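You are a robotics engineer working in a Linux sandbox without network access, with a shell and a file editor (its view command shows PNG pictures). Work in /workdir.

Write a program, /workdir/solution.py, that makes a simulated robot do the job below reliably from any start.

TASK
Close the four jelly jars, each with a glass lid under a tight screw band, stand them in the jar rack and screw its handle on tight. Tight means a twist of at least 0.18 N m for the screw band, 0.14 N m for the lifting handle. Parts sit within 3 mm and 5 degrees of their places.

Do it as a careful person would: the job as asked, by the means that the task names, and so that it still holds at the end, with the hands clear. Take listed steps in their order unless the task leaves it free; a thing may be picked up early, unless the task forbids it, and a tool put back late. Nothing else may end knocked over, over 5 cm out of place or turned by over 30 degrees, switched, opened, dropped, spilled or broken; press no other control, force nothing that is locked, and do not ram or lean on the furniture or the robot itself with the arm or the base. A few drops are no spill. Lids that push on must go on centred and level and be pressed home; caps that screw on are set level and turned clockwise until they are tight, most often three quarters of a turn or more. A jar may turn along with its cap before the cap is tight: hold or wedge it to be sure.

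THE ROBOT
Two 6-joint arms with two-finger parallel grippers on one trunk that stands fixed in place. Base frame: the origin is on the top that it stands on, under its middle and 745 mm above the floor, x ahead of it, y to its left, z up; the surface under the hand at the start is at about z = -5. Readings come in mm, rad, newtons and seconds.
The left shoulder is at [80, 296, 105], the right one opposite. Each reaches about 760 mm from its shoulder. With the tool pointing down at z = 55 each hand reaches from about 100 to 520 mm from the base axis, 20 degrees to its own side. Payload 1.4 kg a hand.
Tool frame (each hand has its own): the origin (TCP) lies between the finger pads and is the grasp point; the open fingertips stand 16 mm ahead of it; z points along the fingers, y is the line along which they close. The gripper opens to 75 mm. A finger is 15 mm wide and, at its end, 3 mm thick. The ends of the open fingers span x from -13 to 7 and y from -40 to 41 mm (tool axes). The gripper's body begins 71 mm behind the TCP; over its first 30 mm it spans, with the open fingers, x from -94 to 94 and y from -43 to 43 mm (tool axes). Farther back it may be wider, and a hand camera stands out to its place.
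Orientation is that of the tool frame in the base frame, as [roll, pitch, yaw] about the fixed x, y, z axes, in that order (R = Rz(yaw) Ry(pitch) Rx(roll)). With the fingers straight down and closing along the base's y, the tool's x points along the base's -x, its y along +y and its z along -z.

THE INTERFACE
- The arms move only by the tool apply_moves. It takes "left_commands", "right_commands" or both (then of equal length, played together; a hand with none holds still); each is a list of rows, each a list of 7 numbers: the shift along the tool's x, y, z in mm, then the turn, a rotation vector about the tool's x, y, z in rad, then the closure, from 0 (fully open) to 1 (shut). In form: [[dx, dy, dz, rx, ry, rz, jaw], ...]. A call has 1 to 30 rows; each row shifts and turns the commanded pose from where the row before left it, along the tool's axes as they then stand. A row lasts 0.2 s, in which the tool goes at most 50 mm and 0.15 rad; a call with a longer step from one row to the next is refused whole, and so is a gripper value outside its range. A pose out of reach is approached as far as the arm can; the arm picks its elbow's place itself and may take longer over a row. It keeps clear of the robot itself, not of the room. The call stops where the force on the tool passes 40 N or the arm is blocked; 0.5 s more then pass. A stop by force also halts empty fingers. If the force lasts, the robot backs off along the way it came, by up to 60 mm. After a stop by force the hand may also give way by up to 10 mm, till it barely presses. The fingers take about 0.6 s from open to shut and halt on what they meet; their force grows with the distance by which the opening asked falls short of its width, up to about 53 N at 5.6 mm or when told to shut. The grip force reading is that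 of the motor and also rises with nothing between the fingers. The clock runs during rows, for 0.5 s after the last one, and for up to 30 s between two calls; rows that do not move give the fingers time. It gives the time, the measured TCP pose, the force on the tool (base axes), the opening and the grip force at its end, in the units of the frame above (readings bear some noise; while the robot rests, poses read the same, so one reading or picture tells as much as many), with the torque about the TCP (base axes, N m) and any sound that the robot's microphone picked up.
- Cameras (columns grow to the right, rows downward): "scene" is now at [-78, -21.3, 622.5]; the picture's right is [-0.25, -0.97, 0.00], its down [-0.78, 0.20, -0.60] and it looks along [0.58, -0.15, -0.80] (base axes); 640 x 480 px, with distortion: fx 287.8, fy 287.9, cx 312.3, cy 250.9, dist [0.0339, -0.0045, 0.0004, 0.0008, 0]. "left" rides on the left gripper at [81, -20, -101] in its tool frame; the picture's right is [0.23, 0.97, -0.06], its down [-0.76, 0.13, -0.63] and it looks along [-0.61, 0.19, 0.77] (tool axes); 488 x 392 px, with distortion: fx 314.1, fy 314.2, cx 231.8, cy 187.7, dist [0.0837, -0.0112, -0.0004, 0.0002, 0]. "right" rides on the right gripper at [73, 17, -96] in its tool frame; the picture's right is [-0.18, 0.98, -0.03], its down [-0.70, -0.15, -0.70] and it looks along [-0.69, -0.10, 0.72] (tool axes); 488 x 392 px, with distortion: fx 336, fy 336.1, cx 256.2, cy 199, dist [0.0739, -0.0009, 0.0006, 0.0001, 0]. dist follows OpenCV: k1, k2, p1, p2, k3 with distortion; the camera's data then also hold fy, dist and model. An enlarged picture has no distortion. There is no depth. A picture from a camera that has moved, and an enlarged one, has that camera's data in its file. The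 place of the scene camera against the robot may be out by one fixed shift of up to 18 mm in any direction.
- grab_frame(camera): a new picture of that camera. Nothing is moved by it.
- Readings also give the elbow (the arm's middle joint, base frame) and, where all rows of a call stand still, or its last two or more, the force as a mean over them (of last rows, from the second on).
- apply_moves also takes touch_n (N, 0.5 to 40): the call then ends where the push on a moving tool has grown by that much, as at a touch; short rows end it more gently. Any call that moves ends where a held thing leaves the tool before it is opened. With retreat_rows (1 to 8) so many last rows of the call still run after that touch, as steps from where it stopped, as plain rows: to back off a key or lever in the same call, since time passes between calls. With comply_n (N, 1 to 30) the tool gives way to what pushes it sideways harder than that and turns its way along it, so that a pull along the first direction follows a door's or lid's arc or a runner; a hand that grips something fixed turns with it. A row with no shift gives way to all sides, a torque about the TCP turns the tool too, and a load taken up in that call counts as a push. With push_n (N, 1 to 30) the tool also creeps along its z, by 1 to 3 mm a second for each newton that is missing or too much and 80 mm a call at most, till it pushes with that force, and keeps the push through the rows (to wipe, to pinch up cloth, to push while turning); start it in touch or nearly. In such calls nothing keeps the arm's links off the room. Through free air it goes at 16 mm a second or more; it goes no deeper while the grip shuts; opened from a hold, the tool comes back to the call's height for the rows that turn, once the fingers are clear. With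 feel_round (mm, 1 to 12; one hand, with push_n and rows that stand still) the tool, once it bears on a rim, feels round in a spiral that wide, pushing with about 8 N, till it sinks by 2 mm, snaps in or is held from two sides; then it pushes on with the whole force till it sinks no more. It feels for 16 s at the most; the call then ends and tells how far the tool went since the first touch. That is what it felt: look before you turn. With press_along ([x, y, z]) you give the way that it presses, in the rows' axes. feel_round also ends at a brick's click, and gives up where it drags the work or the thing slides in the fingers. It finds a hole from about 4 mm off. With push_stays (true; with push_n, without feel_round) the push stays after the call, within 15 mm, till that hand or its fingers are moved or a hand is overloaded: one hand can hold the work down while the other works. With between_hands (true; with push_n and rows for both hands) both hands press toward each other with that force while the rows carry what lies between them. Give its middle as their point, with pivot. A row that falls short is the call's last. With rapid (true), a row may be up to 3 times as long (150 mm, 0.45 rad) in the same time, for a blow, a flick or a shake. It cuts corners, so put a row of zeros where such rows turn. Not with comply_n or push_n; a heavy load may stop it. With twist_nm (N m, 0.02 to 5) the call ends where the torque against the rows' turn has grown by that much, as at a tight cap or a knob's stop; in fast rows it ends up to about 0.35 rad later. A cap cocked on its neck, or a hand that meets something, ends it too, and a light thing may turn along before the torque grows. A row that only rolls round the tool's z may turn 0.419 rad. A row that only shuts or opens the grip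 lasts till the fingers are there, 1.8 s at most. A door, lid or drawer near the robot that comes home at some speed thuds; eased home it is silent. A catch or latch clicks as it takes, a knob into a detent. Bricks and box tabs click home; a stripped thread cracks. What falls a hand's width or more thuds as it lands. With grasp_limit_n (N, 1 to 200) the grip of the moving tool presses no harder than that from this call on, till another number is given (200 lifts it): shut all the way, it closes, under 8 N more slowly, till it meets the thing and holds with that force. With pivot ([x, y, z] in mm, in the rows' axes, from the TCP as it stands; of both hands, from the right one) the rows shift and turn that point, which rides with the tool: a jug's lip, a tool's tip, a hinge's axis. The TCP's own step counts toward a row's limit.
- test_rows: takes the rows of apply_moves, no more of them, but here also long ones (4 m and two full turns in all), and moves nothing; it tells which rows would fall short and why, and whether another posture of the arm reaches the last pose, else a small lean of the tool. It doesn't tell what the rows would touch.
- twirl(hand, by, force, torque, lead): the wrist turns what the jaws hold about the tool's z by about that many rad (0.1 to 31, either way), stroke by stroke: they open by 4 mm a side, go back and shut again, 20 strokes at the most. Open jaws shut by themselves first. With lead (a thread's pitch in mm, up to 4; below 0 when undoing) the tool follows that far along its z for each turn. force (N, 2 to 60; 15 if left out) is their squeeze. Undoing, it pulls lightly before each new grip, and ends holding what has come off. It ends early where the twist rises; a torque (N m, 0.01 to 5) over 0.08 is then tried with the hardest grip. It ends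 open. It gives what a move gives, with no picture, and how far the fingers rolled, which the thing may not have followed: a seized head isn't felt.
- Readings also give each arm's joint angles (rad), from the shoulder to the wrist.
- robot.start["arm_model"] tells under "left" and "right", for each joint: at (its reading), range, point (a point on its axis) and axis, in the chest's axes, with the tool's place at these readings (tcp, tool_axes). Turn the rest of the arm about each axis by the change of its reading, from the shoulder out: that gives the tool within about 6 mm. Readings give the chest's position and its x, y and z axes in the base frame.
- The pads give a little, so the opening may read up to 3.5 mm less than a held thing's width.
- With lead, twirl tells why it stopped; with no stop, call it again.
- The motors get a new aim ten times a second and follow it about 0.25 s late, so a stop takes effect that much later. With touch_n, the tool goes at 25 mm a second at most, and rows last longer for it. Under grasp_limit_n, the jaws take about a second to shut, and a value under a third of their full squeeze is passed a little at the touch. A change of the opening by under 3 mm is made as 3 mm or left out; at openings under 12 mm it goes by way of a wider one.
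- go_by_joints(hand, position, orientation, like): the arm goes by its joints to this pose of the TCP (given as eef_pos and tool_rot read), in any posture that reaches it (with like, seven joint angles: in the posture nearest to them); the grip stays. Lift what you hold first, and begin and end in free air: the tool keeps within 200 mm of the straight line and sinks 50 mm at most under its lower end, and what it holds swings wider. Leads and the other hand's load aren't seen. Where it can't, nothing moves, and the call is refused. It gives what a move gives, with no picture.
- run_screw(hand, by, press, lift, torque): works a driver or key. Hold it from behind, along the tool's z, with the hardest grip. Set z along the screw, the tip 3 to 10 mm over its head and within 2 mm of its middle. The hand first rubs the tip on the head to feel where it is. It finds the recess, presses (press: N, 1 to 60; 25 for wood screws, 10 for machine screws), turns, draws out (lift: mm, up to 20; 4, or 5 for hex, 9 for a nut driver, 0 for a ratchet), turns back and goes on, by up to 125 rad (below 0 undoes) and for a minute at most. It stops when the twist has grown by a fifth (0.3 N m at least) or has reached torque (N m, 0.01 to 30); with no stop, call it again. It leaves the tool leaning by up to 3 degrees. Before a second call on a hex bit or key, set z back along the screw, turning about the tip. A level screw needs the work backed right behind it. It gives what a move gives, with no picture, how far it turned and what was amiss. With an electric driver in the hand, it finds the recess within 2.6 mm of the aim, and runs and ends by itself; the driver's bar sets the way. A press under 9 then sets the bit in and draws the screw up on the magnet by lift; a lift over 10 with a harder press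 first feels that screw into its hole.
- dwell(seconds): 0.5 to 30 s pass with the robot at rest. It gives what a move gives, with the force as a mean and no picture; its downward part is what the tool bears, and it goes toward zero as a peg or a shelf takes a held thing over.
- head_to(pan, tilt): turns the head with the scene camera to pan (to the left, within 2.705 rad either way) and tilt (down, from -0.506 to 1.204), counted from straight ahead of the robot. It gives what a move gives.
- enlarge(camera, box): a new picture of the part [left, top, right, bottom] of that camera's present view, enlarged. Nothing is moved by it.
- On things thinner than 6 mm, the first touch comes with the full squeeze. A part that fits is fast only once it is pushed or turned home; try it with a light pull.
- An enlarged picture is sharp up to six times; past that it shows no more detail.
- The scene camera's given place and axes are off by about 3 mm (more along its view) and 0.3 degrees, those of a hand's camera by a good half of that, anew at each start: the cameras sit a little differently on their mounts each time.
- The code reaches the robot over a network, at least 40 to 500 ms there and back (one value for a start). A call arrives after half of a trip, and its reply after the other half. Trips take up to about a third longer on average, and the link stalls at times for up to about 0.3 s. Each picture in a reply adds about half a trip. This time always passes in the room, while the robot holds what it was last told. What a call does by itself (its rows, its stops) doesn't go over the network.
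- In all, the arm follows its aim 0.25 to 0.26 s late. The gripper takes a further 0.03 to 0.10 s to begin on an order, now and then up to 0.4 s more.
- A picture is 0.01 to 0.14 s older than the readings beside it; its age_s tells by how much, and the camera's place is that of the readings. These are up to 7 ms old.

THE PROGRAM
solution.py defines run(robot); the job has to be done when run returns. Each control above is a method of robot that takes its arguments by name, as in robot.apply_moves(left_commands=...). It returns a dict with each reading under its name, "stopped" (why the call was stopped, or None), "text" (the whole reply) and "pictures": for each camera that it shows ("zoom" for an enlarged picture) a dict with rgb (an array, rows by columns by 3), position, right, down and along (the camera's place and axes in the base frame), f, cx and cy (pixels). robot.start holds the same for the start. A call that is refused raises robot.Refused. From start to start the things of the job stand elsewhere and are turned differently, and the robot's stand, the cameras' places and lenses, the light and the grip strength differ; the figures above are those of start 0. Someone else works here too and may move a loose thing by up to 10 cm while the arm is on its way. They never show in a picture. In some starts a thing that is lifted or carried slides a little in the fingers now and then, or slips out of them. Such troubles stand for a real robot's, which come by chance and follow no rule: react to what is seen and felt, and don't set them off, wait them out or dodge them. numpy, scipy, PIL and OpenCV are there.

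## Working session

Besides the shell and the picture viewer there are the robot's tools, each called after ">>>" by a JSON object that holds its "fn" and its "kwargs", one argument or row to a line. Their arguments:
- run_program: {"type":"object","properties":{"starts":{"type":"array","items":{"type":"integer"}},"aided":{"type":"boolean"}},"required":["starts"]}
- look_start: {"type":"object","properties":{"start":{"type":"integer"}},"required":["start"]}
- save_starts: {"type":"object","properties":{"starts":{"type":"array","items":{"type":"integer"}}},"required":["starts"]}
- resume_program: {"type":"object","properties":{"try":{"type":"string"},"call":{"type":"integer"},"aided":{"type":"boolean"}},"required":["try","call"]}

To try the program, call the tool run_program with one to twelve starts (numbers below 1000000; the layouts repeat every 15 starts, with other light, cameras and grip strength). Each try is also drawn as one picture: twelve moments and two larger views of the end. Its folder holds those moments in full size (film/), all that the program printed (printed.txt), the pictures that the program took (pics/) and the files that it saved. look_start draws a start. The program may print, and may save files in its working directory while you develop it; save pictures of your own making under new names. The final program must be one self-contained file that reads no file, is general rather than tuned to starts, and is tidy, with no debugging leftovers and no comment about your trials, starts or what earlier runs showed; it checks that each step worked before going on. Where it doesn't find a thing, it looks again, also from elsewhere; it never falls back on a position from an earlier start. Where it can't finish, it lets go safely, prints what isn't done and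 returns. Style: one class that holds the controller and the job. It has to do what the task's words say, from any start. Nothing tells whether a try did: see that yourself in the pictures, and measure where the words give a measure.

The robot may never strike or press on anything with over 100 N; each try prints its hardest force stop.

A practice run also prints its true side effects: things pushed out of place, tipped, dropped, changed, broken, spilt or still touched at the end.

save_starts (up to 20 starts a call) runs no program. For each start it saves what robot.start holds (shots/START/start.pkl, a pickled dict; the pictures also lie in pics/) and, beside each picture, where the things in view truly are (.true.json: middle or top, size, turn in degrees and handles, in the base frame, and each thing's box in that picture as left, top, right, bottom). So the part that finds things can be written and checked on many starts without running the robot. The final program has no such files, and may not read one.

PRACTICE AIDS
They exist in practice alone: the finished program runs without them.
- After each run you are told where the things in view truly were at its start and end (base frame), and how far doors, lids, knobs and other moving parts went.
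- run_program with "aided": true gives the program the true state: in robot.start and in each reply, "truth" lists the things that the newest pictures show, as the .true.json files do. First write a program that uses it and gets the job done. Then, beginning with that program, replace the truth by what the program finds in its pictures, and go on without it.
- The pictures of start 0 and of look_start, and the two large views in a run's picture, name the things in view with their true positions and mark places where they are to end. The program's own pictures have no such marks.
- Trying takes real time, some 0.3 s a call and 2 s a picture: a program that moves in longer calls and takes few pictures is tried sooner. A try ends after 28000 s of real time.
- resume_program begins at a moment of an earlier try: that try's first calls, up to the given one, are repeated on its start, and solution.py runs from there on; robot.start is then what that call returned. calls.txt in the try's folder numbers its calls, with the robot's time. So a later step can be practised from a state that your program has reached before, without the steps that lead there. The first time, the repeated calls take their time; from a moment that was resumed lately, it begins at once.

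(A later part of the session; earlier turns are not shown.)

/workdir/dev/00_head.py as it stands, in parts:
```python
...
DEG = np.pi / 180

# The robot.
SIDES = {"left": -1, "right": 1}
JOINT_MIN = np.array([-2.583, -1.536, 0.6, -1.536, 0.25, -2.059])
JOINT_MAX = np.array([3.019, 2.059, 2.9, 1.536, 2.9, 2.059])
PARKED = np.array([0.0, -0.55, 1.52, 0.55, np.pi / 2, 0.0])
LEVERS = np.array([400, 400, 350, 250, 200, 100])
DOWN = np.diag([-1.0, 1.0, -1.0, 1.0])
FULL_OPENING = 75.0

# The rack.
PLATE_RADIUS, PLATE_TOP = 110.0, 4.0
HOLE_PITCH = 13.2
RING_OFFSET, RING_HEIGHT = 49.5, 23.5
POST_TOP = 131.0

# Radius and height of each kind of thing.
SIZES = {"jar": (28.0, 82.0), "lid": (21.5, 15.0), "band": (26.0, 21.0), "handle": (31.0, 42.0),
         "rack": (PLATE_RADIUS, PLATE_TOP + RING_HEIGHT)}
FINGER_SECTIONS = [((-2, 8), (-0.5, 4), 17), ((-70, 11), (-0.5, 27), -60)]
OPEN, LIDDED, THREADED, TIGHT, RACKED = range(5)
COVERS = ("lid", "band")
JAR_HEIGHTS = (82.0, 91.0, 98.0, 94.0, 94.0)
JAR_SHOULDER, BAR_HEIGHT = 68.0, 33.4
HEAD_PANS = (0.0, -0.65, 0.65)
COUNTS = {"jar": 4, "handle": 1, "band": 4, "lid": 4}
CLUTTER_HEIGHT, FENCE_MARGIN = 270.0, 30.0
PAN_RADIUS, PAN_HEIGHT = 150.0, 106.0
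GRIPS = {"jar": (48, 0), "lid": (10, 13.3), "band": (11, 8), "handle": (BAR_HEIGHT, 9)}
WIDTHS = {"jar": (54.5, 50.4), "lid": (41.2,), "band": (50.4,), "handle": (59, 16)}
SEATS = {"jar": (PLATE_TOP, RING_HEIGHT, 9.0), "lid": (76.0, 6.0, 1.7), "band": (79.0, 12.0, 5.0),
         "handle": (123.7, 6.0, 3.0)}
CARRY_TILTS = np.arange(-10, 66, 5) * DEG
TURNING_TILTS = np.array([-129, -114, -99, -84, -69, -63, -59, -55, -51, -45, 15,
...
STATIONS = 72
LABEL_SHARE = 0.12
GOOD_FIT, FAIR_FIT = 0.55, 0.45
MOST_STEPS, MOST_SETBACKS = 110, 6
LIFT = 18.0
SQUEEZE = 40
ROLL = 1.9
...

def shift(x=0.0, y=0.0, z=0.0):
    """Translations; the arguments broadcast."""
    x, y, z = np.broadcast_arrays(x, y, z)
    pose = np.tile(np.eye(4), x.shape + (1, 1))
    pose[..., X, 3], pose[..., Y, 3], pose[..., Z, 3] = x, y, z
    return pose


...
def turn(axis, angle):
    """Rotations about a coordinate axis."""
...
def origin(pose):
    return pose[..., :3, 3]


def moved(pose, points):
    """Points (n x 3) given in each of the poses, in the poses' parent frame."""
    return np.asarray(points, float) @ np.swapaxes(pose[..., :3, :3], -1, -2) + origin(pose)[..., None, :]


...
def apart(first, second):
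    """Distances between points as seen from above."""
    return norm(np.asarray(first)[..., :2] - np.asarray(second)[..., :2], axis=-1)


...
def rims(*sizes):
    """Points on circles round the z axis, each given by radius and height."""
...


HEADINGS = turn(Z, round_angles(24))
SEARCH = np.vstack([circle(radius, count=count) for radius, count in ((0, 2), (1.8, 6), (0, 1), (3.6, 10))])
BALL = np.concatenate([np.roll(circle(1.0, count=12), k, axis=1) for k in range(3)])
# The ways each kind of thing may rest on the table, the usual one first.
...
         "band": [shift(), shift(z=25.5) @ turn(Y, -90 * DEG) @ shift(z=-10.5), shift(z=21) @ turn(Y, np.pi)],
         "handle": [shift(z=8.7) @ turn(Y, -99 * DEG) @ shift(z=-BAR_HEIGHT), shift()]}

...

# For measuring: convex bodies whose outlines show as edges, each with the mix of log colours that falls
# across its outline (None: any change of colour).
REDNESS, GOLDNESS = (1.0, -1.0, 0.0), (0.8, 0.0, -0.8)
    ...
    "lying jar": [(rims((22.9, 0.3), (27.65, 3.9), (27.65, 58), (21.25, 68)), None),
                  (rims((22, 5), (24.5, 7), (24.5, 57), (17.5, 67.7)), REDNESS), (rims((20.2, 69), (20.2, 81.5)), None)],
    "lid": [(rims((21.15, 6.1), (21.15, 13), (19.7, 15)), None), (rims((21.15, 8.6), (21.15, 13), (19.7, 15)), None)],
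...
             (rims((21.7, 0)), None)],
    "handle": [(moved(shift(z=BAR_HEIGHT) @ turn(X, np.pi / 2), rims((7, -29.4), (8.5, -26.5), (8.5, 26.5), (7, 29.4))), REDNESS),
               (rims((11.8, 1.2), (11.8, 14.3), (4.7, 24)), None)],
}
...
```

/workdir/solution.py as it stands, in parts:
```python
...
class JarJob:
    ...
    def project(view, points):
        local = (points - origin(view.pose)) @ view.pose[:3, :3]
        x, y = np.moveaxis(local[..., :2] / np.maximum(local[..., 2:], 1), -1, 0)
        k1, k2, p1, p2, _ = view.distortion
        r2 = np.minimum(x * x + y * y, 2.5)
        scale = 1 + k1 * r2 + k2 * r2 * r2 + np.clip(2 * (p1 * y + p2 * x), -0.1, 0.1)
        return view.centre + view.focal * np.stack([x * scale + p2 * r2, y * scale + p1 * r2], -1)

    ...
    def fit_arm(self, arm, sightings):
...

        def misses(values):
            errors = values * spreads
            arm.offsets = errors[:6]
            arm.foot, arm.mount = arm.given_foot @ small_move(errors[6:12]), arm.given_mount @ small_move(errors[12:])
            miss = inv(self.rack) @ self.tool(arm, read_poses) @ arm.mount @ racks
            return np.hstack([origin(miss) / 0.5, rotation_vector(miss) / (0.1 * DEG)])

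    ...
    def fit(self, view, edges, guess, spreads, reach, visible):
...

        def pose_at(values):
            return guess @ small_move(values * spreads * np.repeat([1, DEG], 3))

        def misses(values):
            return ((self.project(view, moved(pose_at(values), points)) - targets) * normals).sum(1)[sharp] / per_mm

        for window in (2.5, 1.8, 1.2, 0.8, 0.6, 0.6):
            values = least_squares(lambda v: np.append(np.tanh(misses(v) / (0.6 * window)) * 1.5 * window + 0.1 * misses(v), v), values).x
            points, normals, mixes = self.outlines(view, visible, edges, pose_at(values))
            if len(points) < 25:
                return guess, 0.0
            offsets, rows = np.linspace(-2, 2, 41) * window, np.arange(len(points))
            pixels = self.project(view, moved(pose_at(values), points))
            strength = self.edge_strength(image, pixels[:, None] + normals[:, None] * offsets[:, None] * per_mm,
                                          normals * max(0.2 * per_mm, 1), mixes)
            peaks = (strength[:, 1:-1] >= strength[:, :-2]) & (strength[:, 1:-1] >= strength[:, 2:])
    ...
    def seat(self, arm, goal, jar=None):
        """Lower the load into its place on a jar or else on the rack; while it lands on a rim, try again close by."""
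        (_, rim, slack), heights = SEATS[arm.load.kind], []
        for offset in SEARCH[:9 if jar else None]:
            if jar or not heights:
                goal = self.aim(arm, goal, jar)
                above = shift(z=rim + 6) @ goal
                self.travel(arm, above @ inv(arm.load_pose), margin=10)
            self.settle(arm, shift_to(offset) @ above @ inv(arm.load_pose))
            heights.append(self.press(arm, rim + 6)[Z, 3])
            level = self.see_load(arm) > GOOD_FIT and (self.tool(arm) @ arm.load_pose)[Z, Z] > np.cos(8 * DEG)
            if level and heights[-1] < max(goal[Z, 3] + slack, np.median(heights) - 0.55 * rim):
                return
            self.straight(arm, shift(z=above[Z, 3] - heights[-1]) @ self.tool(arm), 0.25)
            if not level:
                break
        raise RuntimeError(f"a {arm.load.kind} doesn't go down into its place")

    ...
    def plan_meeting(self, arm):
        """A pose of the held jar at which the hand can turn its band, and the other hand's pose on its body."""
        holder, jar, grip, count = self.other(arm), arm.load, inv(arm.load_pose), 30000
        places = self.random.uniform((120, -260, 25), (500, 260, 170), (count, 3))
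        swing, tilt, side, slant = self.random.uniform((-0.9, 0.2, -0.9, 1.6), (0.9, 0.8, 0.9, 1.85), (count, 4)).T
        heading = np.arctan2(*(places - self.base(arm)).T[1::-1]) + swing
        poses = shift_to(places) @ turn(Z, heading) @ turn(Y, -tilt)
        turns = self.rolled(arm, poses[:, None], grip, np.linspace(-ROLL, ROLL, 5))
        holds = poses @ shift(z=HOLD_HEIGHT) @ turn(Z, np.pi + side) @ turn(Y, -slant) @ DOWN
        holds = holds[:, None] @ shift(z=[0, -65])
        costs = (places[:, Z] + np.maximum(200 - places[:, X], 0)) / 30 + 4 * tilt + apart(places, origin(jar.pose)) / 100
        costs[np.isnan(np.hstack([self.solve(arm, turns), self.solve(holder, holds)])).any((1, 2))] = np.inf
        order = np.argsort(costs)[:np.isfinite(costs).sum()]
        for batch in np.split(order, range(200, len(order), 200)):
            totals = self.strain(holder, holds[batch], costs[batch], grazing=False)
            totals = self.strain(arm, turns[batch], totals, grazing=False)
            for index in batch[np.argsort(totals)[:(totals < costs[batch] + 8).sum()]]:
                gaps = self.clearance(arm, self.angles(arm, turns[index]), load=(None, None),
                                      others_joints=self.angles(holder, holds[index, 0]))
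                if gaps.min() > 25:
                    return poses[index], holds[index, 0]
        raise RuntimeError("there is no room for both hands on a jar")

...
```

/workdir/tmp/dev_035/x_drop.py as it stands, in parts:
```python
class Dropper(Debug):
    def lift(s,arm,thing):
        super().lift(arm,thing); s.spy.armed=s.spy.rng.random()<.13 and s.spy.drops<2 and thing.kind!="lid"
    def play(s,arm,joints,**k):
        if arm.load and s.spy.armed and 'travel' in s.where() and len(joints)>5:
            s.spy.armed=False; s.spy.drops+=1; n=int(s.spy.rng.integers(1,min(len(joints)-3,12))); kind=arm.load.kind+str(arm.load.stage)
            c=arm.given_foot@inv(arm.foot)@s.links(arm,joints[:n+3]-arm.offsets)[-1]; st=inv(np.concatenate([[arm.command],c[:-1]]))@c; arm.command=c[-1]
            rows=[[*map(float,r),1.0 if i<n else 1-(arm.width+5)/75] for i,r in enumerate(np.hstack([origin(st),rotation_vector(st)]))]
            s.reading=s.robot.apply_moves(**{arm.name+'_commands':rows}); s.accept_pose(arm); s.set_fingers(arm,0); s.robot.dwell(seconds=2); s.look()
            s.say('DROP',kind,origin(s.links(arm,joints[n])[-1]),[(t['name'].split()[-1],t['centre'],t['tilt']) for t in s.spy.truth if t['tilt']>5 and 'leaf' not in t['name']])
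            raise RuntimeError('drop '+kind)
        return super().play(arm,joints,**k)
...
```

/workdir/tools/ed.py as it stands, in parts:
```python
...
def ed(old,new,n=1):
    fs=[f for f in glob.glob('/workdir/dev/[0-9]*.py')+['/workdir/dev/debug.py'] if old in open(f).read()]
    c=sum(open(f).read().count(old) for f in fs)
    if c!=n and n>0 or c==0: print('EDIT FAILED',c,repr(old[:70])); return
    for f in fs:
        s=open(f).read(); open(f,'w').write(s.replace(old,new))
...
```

View /workdir/tmp/m.png

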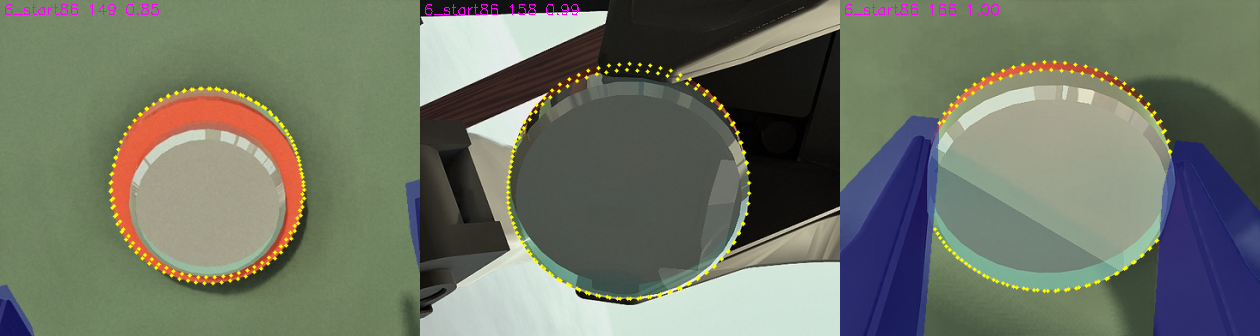

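```bash
cd /workdir; python - <<'E'
import re
s=open('dev/00_head.py').read()
a=s.index('# The robot.'); b=s.index('def shift(')
s=s[:a]+'''# The robot.
SIDES = {"left": -1, "right": 1}
JOINT_MIN = np.array([-2.583, -1.536, 0.6, -1.536, 0.25, -2.059])
JOINT_MAX = np.array([3.019, 2.059, 2.9, 1.536, 2.9, 2.059])
PARKED = np.array([0.0, -0.55, 1.52, 0.55, np.pi / 2, 0.0])  # folded up, out of the head's view
LEVERS = np.array([400, 400, 350, 250, 200, 100])  # about how far the hand moves for a radian of each joint
DOWN = np.diag([-1.0, 1.0, -1.0, 1.0])
FULL_OPENING = 75.0
FINGER_SECTIONS = [((-2, 8), (-0.5, 4), 17), ((-70, 11), (-0.5, 27), -60)]  # x span, y span and z at tip and root
HEAD_PANS = (0.0, -0.65, 0.65)

# The rack and the preserving pan.
PLATE_RADIUS, PLATE_TOP, HOLE_PITCH = 110.0, 4.0, 13.2
RING_OFFSET, RING_HEIGHT, POST_TOP = 49.5, 23.5, 131.0
PAN_RADIUS, PAN_HEIGHT = 150.0, 106.0

# The loose things: how many there are of each kind, its radius and height, and the stages that it goes through.
COUNTS = {"jar": 4, "handle": 1, "band": 4, "lid": 4}
SIZES = {"jar": (28.0, 82.0), "lid": (21.5, 15.0), "band": (26.0, 21.0), "handle": (31.0, 42.0)}
OPEN, LIDDED, THREADED, TIGHT, RACKED = range(5)
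COVERS = ("lid", "band")
JAR_HEIGHTS = (82.0, 91.0, 98.0, 94.0, 94.0)  # at each stage
JAR_SHOULDER, BAR_HEIGHT = 68.0, 33.4

# Handling.  A grip is a height on the thing and how far ahead of the TCP that lies.  A seat is the height of
# the thing's foot in its place, that of the rim which it has to pass, and how much too high it may sit.
GRIPS = {"jar": (48, 0), "lid": (10, 13.3), "band": (11, 8), "handle": (BAR_HEIGHT, 9)}
WIDTHS = {"jar": (54.5, 50.4), "lid": (41.2,), "band": (50.4,), "handle": (59, 16)}
SEATS = {"jar": (PLATE_TOP, RING_HEIGHT, 9.0), "lid": (76.0, 6.0, 1.7), "band": (79.0, 12.0, 5.0),
         "handle": (123.7, 6.0, 3.0)}
CARRY_TILTS = np.arange(-10, 66, 5) * DEG
RAISING_TILTS = np.array([-129, -114, -99, -84, -69, -63, -59, -55, -51, -45, 15,
                          45, 55, 60, 64, 68, 84, 99, 114, 129, 144]) * DEG
LIFT = 18.0
SQUEEZE = 40  # N

# Screwing.
ROLL = 1.9  # the wrist's range either way
BAND_PITCH, HANDLE_PITCH = 4.0, 1.25
BAND_TWIST, HANDLE_TWIST = 0.25, 0.21  # N m, a margin over what counts as tight
HOLD_HEIGHT = 22.0  # of the other hand on a jar

# Seeing.  The table is mapped in square cells; whatever else stands on it gets a fence of posts.
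CELL = 10.0
CELLS = np.moveaxis(np.mgrid[-100:1000:CELL, -1100:1100:CELL, 0:1][..., 0], 0, -1)
FENCE_HEIGHT, FENCE_MARGIN = 270.0, 30.0
STATIONS = 72  # points on a rim or an outline
GOOD_FIT, FAIR_FIT = 0.55, 0.45  # shares of a model's edges that are found in a picture
LABEL_SHARE = 0.12  # of a lying jar's edges, which its label hides

# When to give up: steps in all, and failed ones in a row.
MOST_STEPS, MOST_SETBACKS = 110, 6


'''+s[b:]
s=s.replace('''SEARCH = np.vstack(''','''SEAT_OFFSETS = np.vstack(''')
s=s.replace('''RESTS = {"jar": [shift(), shift(z=28) @ turn(Y, -90 * DEG) @ shift(z=-41)], "lid": [shift(), shift(z=15) @ turn(Y, np.pi)],
''','''RESTS = {"jar": [shift(), shift(z=28) @ turn(Y, -90 * DEG) @ shift(z=-41)],
         "lid": [shift(), shift(z=15) @ turn(Y, np.pi)],
''')
s=s.replace('''(rims((22, 5), (24.5, 7), (24.5, 57), (17.5, 67.7)), REDNESS), (rims(''','''(rims((22, 5), (24.5, 7), (24.5, 57), (17.5, 67.7)), REDNESS),
                  (rims(''')
s=s.replace('''turn(X, np.pi / 2), rims((7, -29.4)''','''turn(X, np.pi / 2),
                      rims((7, -29.4)''')
s=s.replace('''# For measuring: convex bodies whose outlines show as edges, each with the mix of log colours that falls
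# across its outline (None: any change of colour).''','''# For measuring: convex bodies and single rims whose outlines show as edges, each with the mix of log colours
# that falls across its outline (None: any change of colour).''')
open('dev/00_head.py','w').write(s)
E
cd tools; python - <<'E'
from ed import *
ed('CLUTTER_HEIGHT','FENCE_HEIGHT',0); ed('TURNING_TILTS','RAISING_TILTS',0); ed('in SEARCH[','in SEAT_OFFSETS[')
ed('''        def misses(values):
            return ((self.project(view, moved(pose_at(values), points)) - targets) * normals).sum(1)[sharp] / per_mm
''','''        def residuals(values):
            misses = ((self.project(view, moved(pose_at(values), points)) - targets) * normals).sum(1)[sharp] / per_mm
            return np.append(np.tanh(misses / (0.6 * window)) * 1.5 * window + 0.1 * misses, values)
''')
ed('''least_squares(lambda v: np.append(np.tanh(misses(v) / (0.6 * window)) * 1.5 * window + 0.1 * misses(v), v), values).x''','''least_squares(residuals, values).x''')
ed('''/ 30 + 4 * tilt + apart(places, origin(jar.pose)) / 100
''','''/ 30 + 4 * tilt
        costs += apart(places, origin(jar.pose)) / 100
''')
E
cd ..; tools/build.sh final; awk 'length>120{print FILENAME": "FNR": "length}' solution.py; python -m pyflakes solution.py 2>&1 | head; tail -8 solution.py; wc -l solution.py
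python - <<'E'
s=open('/workdir/dev/x_drop.py').read()
s=s.replace('s.spy.rng.random()<.13 and s.spy.drops<2 and thing.kind!="lid"','s.spy.rng.random()<.12 and s.spy.drops<2').replace('n=int(s.spy.rng.integers(1,min(len(joints)-3,12)))','n=int(s.spy.rng.integers(1,min(len(joints)-3,7)))')
open('/workdir/dev/x_drop.py','w').write(s)
E
cd tools; bash mockall.sh 15 | awk '{ e=index($0,"ERR"); if(e) print $1, substr($0,e) }'; cd ..; tools/build.sh x_drop
```

```text
python3.13: No module named pyflakes
        print(f"Not done: {self.undone()}." if self.undone() else "Four jars closed and racked, handle tight.")

    def note(self, trouble):
        print("Setback:", trouble)


def run(robot):
    JarJob(robot).work()
1770 solution.py
14 ERR there is no room for a jar ['next_step', 'close_jar', 'put_band', 'tighten_band', 'put_aside'] | sim 548s cpu 26s jar z/tilt [169.  11.]
```

```bash
cd /workdir; ls runs | tail -5; wc -l dev/*.py; cat tools/build.sh
```

```text
035_start93
035_start94
035_start96
035_start98
036_start86
   212 dev/00_head.py
   141 dev/10_arm.py
   155 dev/20_plan.py
   209 dev/30_cam.py
   324 dev/40_find.py
   130 dev/45_fit.py
   271 dev/50_carry.py
   325 dev/60_job.py
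    98 dev/debug.py
     3 dev/final_run.py
    20 dev/x_drop.py
    12 dev/x_exp.py
    35 dev/x_probe.py
    17 dev/x_probe2.py
    17 dev/x_run.py
     3 dev/x_survey.py
  1972 total
#!/bin/bash
# build.sh [run file]  : practice build with logging;  build.sh final : the real thing
cd /workdir
if [ "$1" = final ]; then cat dev/[0-9]*.py dev/final_run.py > solution.py; else cat dev/[0-9]*.py dev/debug.py dev/${1:-x_run}.py > solution.py; fi
python -m py_compile solution.py
```

```bash
cd /workdir; cat dev/00_head.py dev/10_arm.py
```

```text
"""Close four jelly jars, stand them in the jar rack and screw the rack's handle on.

Lengths are in mm and angles in rad.  Poses are 4 x 4 matrices, often stacked.  The world
frame has the axes of the robot's base and z = 0 on the table.
"""
import itertools
from types import SimpleNamespace

import cv2
import numpy as np
from numpy.linalg import inv, norm
from scipy.optimize import least_squares
from scipy.spatial import cKDTree
from scipy.spatial.transform import Rotation

X, Y, Z = 0, 1, 2
DEG = np.pi / 180

# The robot.
SIDES = {"left": -1, "right": 1}
JOINT_MIN = np.array([-2.583, -1.536, 0.6, -1.536, 0.25, -2.059])
JOINT_MAX = np.array([3.019, 2.059, 2.9, 1.536, 2.9, 2.059])
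PARKED = np.array([0.0, -0.55, 1.52, 0.55, np.pi / 2, 0.0])  # folded up, out of the head's view
LEVERS = np.array([400, 400, 350, 250, 200, 100])  # about how far the hand moves for a radian of each joint
DOWN = np.diag([-1.0, 1.0, -1.0, 1.0])
FULL_OPENING = 75.0
FINGER_SECTIONS = [((-2, 8), (-0.5, 4), 17), ((-70, 11), (-0.5, 27), -60)]  # x span, y span and z at tip and root
HEAD_PANS = (0.0, -0.65, 0.65)

# The rack and the preserving pan.
PLATE_RADIUS, PLATE_TOP, HOLE_PITCH = 110.0, 4.0, 13.2
RING_OFFSET, RING_HEIGHT, POST_TOP = 49.5, 23.5, 131.0
PAN_RADIUS, PAN_HEIGHT = 150.0, 106.0

# The loose things: how many there are of each kind, its radius and height, and the stages that it goes through.
COUNTS = {"jar": 4, "handle": 1, "band": 4, "lid": 4}
SIZES = {"jar": (28.0, 82.0), "lid": (21.5, 15.0), "band": (26.0, 21.0), "handle": (31.0, 42.0)}
OPEN, LIDDED, THREADED, TIGHT, RACKED = range(5)
COVERS = ("lid", "band")
JAR_HEIGHTS = (82.0, 91.0, 98.0, 94.0, 94.0)  # at each stage
JAR_SHOULDER, BAR_HEIGHT = 68.0, 33.4

# Handling.  A grip is a height on the thing and how far ahead of the TCP that lies.  A seat is the height of
# the thing's foot in its place, that of the rim which it has to pass, and how much too high it may sit.
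GRIPS = {"jar": (48, 0), "lid": (10, 13.3), "band": (11, 8), "handle": (BAR_HEIGHT, 9)}
WIDTHS = {"jar": (54.5, 50.4), "lid": (41.2,), "band": (50.4,), "handle": (59, 16)}
SEATS = {"jar": (PLATE_TOP, RING_HEIGHT, 9.0), "lid": (76.0, 6.0, 1.7), "band": (79.0, 12.0, 5.0),
         "handle": (123.7, 6.0, 3.0)}
CARRY_TILTS = np.arange(-10, 66, 5) * DEG
RAISING_TILTS = np.array([-129, -114, -99, -84, -69, -63, -59, -55, -51, -45, 15,
                          45, 55, 60, 64, 68, 84, 99, 114, 129, 144]) * DEG
LIFT = 18.0
SQUEEZE = 40  # N

# Screwing.
ROLL = 1.9  # the wrist's range either way
BAND_PITCH, HANDLE_PITCH = 4.0, 1.25
BAND_TWIST, HANDLE_TWIST = 0.25, 0.21  # N m, a margin over what counts as tight
HOLD_HEIGHT = 22.0  # of the other hand on a jar

# Seeing.  The table is mapped in square cells; whatever else stands on it gets a fence of posts.
CELL = 10.0
CELLS = np.moveaxis(np.mgrid[-100:1000:CELL, -1100:1100:CELL, 0:1][..., 0], 0, -1)
FENCE_HEIGHT, FENCE_MARGIN = 270.0, 30.0
STATIONS = 72  # points on a rim or an outline
GOOD_FIT, FAIR_FIT = 0.55, 0.45  # shares of a model's edges that are found in a picture
LABEL_SHARE = 0.12  # of a lying jar's edges, which its label hides

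# When to give up: steps in all, and failed ones in a row.
MOST_STEPS, MOST_SETBACKS = 110, 6


def shift(x=0.0, y=0.0, z=0.0):
    """Translations; the arguments broadcast."""
    x, y, z = np.broadcast_arrays(x, y, z)
    pose = np.tile(np.eye(4), x.shape + (1, 1))
    pose[..., X, 3], pose[..., Y, 3], pose[..., Z, 3] = x, y, z
    return pose


def shift_to(points):
    return shift(*np.moveaxis(np.asarray(points, float), -1, 0))


def turn(axis, angle):
    """Rotations about a coordinate axis."""
    pose = np.tile(np.eye(4), np.shape(angle) + (1, 1))
    a, b = (axis + 1) % 3, (axis + 2) % 3
    pose[..., a, a] = pose[..., b, b] = np.cos(angle)
    pose[..., b, a], pose[..., a, b] = np.sin(angle), -np.sin(angle)
    return pose


def pose_of(rotation, position):
    pose = shift_to(position)
    pose[..., :3, :3] = rotation.as_matrix()
    return pose


def small_move(change):
    """The pose for a shift and a rotation vector."""
    return pose_of(Rotation.from_rotvec(change[..., 3:]), change[..., :3])


def rotation_vector(pose):
    return Rotation.from_matrix(pose[..., :3, :3]).as_rotvec()


def origin(pose):
    return pose[..., :3, 3]


def moved(pose, points):
    """Points (n x 3) given in each of the poses, in the poses' parent frame."""
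    return np.asarray(points, float) @ np.swapaxes(pose[..., :3, :3], -1, -2) + origin(pose)[..., None, :]


def round_angles(count):
    return np.arange(count) * 2 * np.pi / count


def circle(radius, height=0.0, count=48):
    angles = round_angles(count)
    return np.stack([radius * np.cos(angles), radius * np.sin(angles), np.full(count, height)], -1)


def apart(first, second):
    """Distances between points as seen from above."""
    return norm(np.asarray(first)[..., :2] - np.asarray(second)[..., :2], axis=-1)


def levelled(pose, height):
    """The upright pose at that height with the place and heading of a pose."""
    return shift(*origin(pose)[:2], height) @ turn(Z, np.arctan2(-pose[X, Y], pose[Y, Y]))


def rims(*sizes):
    """Points on circles round the z axis, each given by radius and height."""
    return np.vstack([circle(radius, height, STATIONS) for radius, height in sizes])


HEADINGS = turn(Z, round_angles(24))
SEAT_OFFSETS = np.vstack([circle(radius, count=count) for radius, count in ((0, 2), (1.8, 6), (0, 1), (3.6, 10))])
BALL = np.concatenate([np.roll(circle(1.0, count=12), k, axis=1) for k in range(3)])

# The ways each kind of thing may rest on the table, the usual one first.
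RESTS = {"jar": [shift(), shift(z=28) @ turn(Y, -90 * DEG) @ shift(z=-41)],
         "lid": [shift(), shift(z=15) @ turn(Y, np.pi)],
         "band": [shift(), shift(z=25.5) @ turn(Y, -90 * DEG) @ shift(z=-10.5), shift(z=21) @ turn(Y, np.pi)],
         "handle": [shift(z=8.7) @ turn(Y, -99 * DEG) @ shift(z=-BAR_HEIGHT), shift()]}

# The colour by which each kind is first picked out, and the least share of it.
HUES = {"jar": ("red", 0.15), "lid": ("pale", 0.6), "band": ("gold", 0.15), "handle": ("red", 0.7)}

# For measuring: convex bodies and single rims whose outlines show as edges, each with the mix of log colours
# that falls across its outline (None: any change of colour).
REDNESS, GOLDNESS = (1.0, -1.0, 0.0), (0.8, 0.0, -0.8)
EDGES = {
    "jar": [(rims((23.9, 0.3), (27.65, 3.9), (27.65, 58), (20.25, 81)), None), (rims((17.5, 67.7)), REDNESS),
            (rims((18.2, 82.1)), None)],
    "lying jar": [(rims((22.9, 0.3), (27.65, 3.9), (27.65, 58), (21.25, 68)), None),
                  (rims((22, 5), (24.5, 7), (24.5, 57), (17.5, 67.7)), REDNESS),
                  (rims((20.2, 69), (20.2, 81.5)), None)],
    "lid": [(rims((21.15, 6.1), (21.15, 13), (19.7, 15)), None), (rims((21.15, 8.6), (21.15, 13), (19.7, 15)), None)],
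    "band": [(rims((25.5, 0), (25.25, 18.7), (23.9, 21)), GOLDNESS), (rims((16.1, 21.2)), None),
             (rims((21.7, 0)), None)],
    "handle": [(moved(shift(z=BAR_HEIGHT) @ turn(X, np.pi / 2),
                      rims((7, -29.4), (8.5, -26.5), (8.5, 26.5), (7, 29.4))), REDNESS),
               (rims((11.8, 1.2), (11.8, 14.3), (4.7, 24)), None)],
}


class JarJob:
    """Controls both arms and the cameras, and does the job.  A step that fails raises RuntimeError."""

    def __init__(self, robot):
        self.robot = robot
        self.reading = robot.start
        self.random = np.random.default_rng(0)
        self.lenses = {name: self.lens(picture) for name, picture in robot.start["pictures"].items()}
        self.arms = [self.new_arm(name) for name in SIDES]
        self.scene_lift = 0.0
        self.table_colours = {}
        self.on_table = self.searchable = np.zeros(CELLS.shape[:2], bool)
        self.things = [self.new_thing(kind) for kind, count in COUNTS.items() for _ in range(count)]
        self.rack = None
        self.focus = self.things[0]
        self.clutter = np.zeros((0, 4))

    def new_arm(self, name):
        command = self.read_pose(name)
        foot, mount = shift(60.0, -300.0 * SIDES[name], 105.0), inv(command) @ self.lenses[name].given
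        return SimpleNamespace(
            name=name, side=SIDES[name], command=command, opening=FULL_OPENING, width=FULL_OPENING,
            offsets=np.zeros(6), given_foot=foot, foot=foot, given_mount=mount, mount=mount, calibrated=False,
            load=None, load_pose=None, refused=[], hemmed_in=0)

    @staticmethod
    def new_thing(kind, last_seen=None):
        radius, height = SIZES[kind]
        return SimpleNamespace(kind=kind, radius=radius, height=height, pose=last_seen, lost=True, stage=OPEN,
                               searches=0, failures=0, moves=0)

    @staticmethod
    def set_stage(thing, stage):
        thing.stage = stage
        if thing.kind == "jar":
            thing.height = JAR_HEIGHTS[stage]

    def other(self, arm):
        return self.arms[arm is self.arms[0]]

    def nearest_arm(self, pose):
        return min(self.arms, key=lambda arm: apart(origin(pose), self.base(arm)))

    # ---------------------------------------------------------------- kinematics

    @staticmethod
    def base(arm):
        return origin(arm.foot)

    def links(self, arm, joints):
        """World poses of upper arm, forearm, wrist and tool at these joint angles."""
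        q, side = np.moveaxis(joints, -1, 0), arm.side
        upper = arm.foot @ turn(Z, side * q[0]) @ shift(20) @ turn(Y, q[1])
        fore = upper @ shift(z=264) @ turn(Y, q[2])
        wrist = fore @ shift(-60, 0, 245) @ turn(Y, q[3]) @ shift(z=73.7)
        tool = wrist @ turn(X, side * (q[4] - np.pi / 2)) @ turn(Z, side * q[5]) @ shift(44, 0, 166.6)
        return upper, fore, wrist, tool

    def angles(self, arm, poses):
        """Joint angles for world poses of the tool, without regard to their limits."""
        poses = inv(arm.foot) @ poses
        wrist = origin(poses @ shift(-44, 0, -166.6))
        heading = np.arctan2(wrist[..., Y], wrist[..., X])
        local = turn(Z, -heading) @ poses
        pitch = (np.arctan2(local[..., X, Z], local[..., Z, Z]) + 1) % (2 * np.pi) - 1
        lean = np.arcsin(np.clip(-local[..., Y, Z], -1, 1))
        roll = np.arctan2(local[..., Y, X], local[..., Y, Y])
        out = np.hypot(wrist[..., X], wrist[..., Y]) - 20 - 73.7 * np.sin(pitch)
        up = wrist[..., Z] - 73.7 * np.cos(pitch)
        upper, fore, crank = 264.0, np.hypot(60, 245), np.arctan2(60, 245)
        bend = np.arccos(np.clip((out ** 2 + up ** 2 - upper ** 2 - fore ** 2) / (2 * upper * fore), -1, 1))
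        shoulder = np.arctan2(out, up) - np.arctan2(fore * np.sin(bend), upper + fore * np.cos(bend))
        return np.stack([arm.side * heading, shoulder, bend + crank, pitch - shoulder - bend - crank,
                         np.pi / 2 + arm.side * lean, arm.side * roll], -1)

    def solve(self, arm, poses):
        """True joint angles for world poses of the tool; NaN where they are out of reach."""
        joints = self.angles(arm, poses)
        return np.where(self.joint_room(arm, joints)[..., None] > 0.015, joints, np.nan)

    @staticmethod
    def joint_room(arm, joints):
        motors = joints - arm.offsets
        return np.minimum(motors - JOINT_MIN, JOINT_MAX - motors).min(-1)

    def read_pose(self, name):
        rotation = Rotation.from_euler("xyz", self.reading[name + "_tool_rot"])
        return pose_of(rotation, self.reading[name + "_eef_pos"])

    def joints(self, arm, read_pose=None):
        """True joint angles, now or where the motors read that pose."""
        read_pose = self.read_pose(arm.name) if read_pose is None else read_pose
        return self.angles(arm, arm.foot @ inv(arm.given_foot) @ read_pose) + arm.offsets

    def tool(self, arm, read_pose=None):
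        """True world pose of the tool, now or where the motors read that pose."""
        return self.links(arm, self.joints(arm, read_pose))[-1]

    # ---------------------------------------------------------------- moving

    def send(self, arm, steps, **options):
        """One call of apply_moves; returns whether a rising twist ended it."""
        rows = [[*map(float, step), float(1 - arm.opening / FULL_OPENING)] for step in steps]
        self.reading = self.robot.apply_moves(**{arm.name + "_commands": rows}, **options)
        arm.width = self.reading[arm.name + "_grip_width"]
        short = "out of reach" in self.reading["text"] and np.any(steps)
        stopped = self.reading["stopped"] or short and "out of reach"
        if "would meet" in self.reading["text"]:
            arm.refused.append(self.joints(arm))
            raise RuntimeError(f"the {arm.name} arm came too near the robot")
        if stopped:
            self.accept_pose(arm)
            if "torque grew" not in stopped:
                raise RuntimeError(f"the {arm.name} arm was held up: {stopped}")
        return bool(stopped)

    def play(self, arm, joints, **options):
        """Drive through rows of true joint angles; returns whether a rising twist ended it."""
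        commands = arm.given_foot @ inv(arm.foot) @ self.links(arm, joints - arm.offsets)[-1]
        for first in range(0, len(commands), 30):
            part = commands[first:first + 30]
            steps = inv(np.concatenate([[arm.command], part[:-1]])) @ part
            arm.command = part[-1]
            if self.send(arm, np.hstack([origin(steps), rotation_vector(steps)]), **options):
                return True
        return False

    def accept_pose(self, arm):
        """Count further moves from where the tool has got to."""
        arm.command = self.read_pose(arm.name)

    def timed(self, arm, path, speed):
        """Rows along a finely sampled path of joint angles, eased at both ends; speed 1 is the limit."""
        poses = self.links(arm, path)[-1]
        steps = inv(poses[:-1]) @ poses[1:]
        effort = np.maximum(norm(origin(steps), axis=1) / 50, norm(rotation_vector(steps), axis=1) / 0.15)
        clock = np.concatenate([[0], np.cumsum(effort / speed + 1e-6)])
        ticks = np.linspace(0, clock[-1], int(clock[-1]) + 2)
        ticks = np.sort([*ticks[1:], 0.3 * ticks[1], ticks[-1] - 0.3 * ticks[1]])
        return np.stack([np.interp(ticks, clock, column) for column in path.T], -1)

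    def follow(self, arm, legs, speed):
        self.play(arm, np.concatenate([self.timed(arm, leg, speed) for leg in legs]))

    def straight(self, arm, goal, speed=0.4):
        """Move the tool along a straight line."""
        poses = self.links(arm, np.linspace(self.joints(arm, arm.command), self.angles(arm, goal), 21))[-1]
        poses[:, :3, 3] = np.linspace(origin(poses[0]), origin(goal), 21)
        path = self.angles(arm, poses)
        if self.joint_room(arm, path).min() < -0.04 or np.abs(np.diff(path, axis=0)).max() > 0.4:
            raise RuntimeError(f"a straight move is out of the {arm.name} arm's reach")
        self.follow(arm, [path], speed)

    def settle(self, arm, goal, within=0.6):
        """Move to a pose and take out what the soft joints fall short.  A hand that is held up backs off."""
        start = self.tool(arm)
        try:
            self.straight(arm, goal)
            for _ in range(6):
                tool = self.tool(arm)
                miss = norm((origin(tool) - origin(goal)) * (1, 1, 0.7))
                bearing = norm(self.reading[arm.name + "_contact_force"]) > 14
                if bearing and miss > 5:
                    arm.refused.append(self.joints(arm))
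                    raise RuntimeError(f"something is in the {arm.name} hand's way")
                if bearing or miss < within and norm(rotation_vector(inv(goal) @ tool)) < 1.5 * within * DEG:
                    break
                self.accept_pose(arm)
                self.straight(arm, goal)
        except RuntimeError:
            self.straight(arm, start)
            raise

    def set_fingers(self, arm, opening, force=200):
        arm.opening = min(opening, FULL_OPENING)
        self.send(arm, np.zeros((2, 6)), grasp_limit_n=force)

    def park(self, arm):
        if np.abs(self.joints(arm) - PARKED).max() > 0.2:
            self.travel(arm, PARKED)
```

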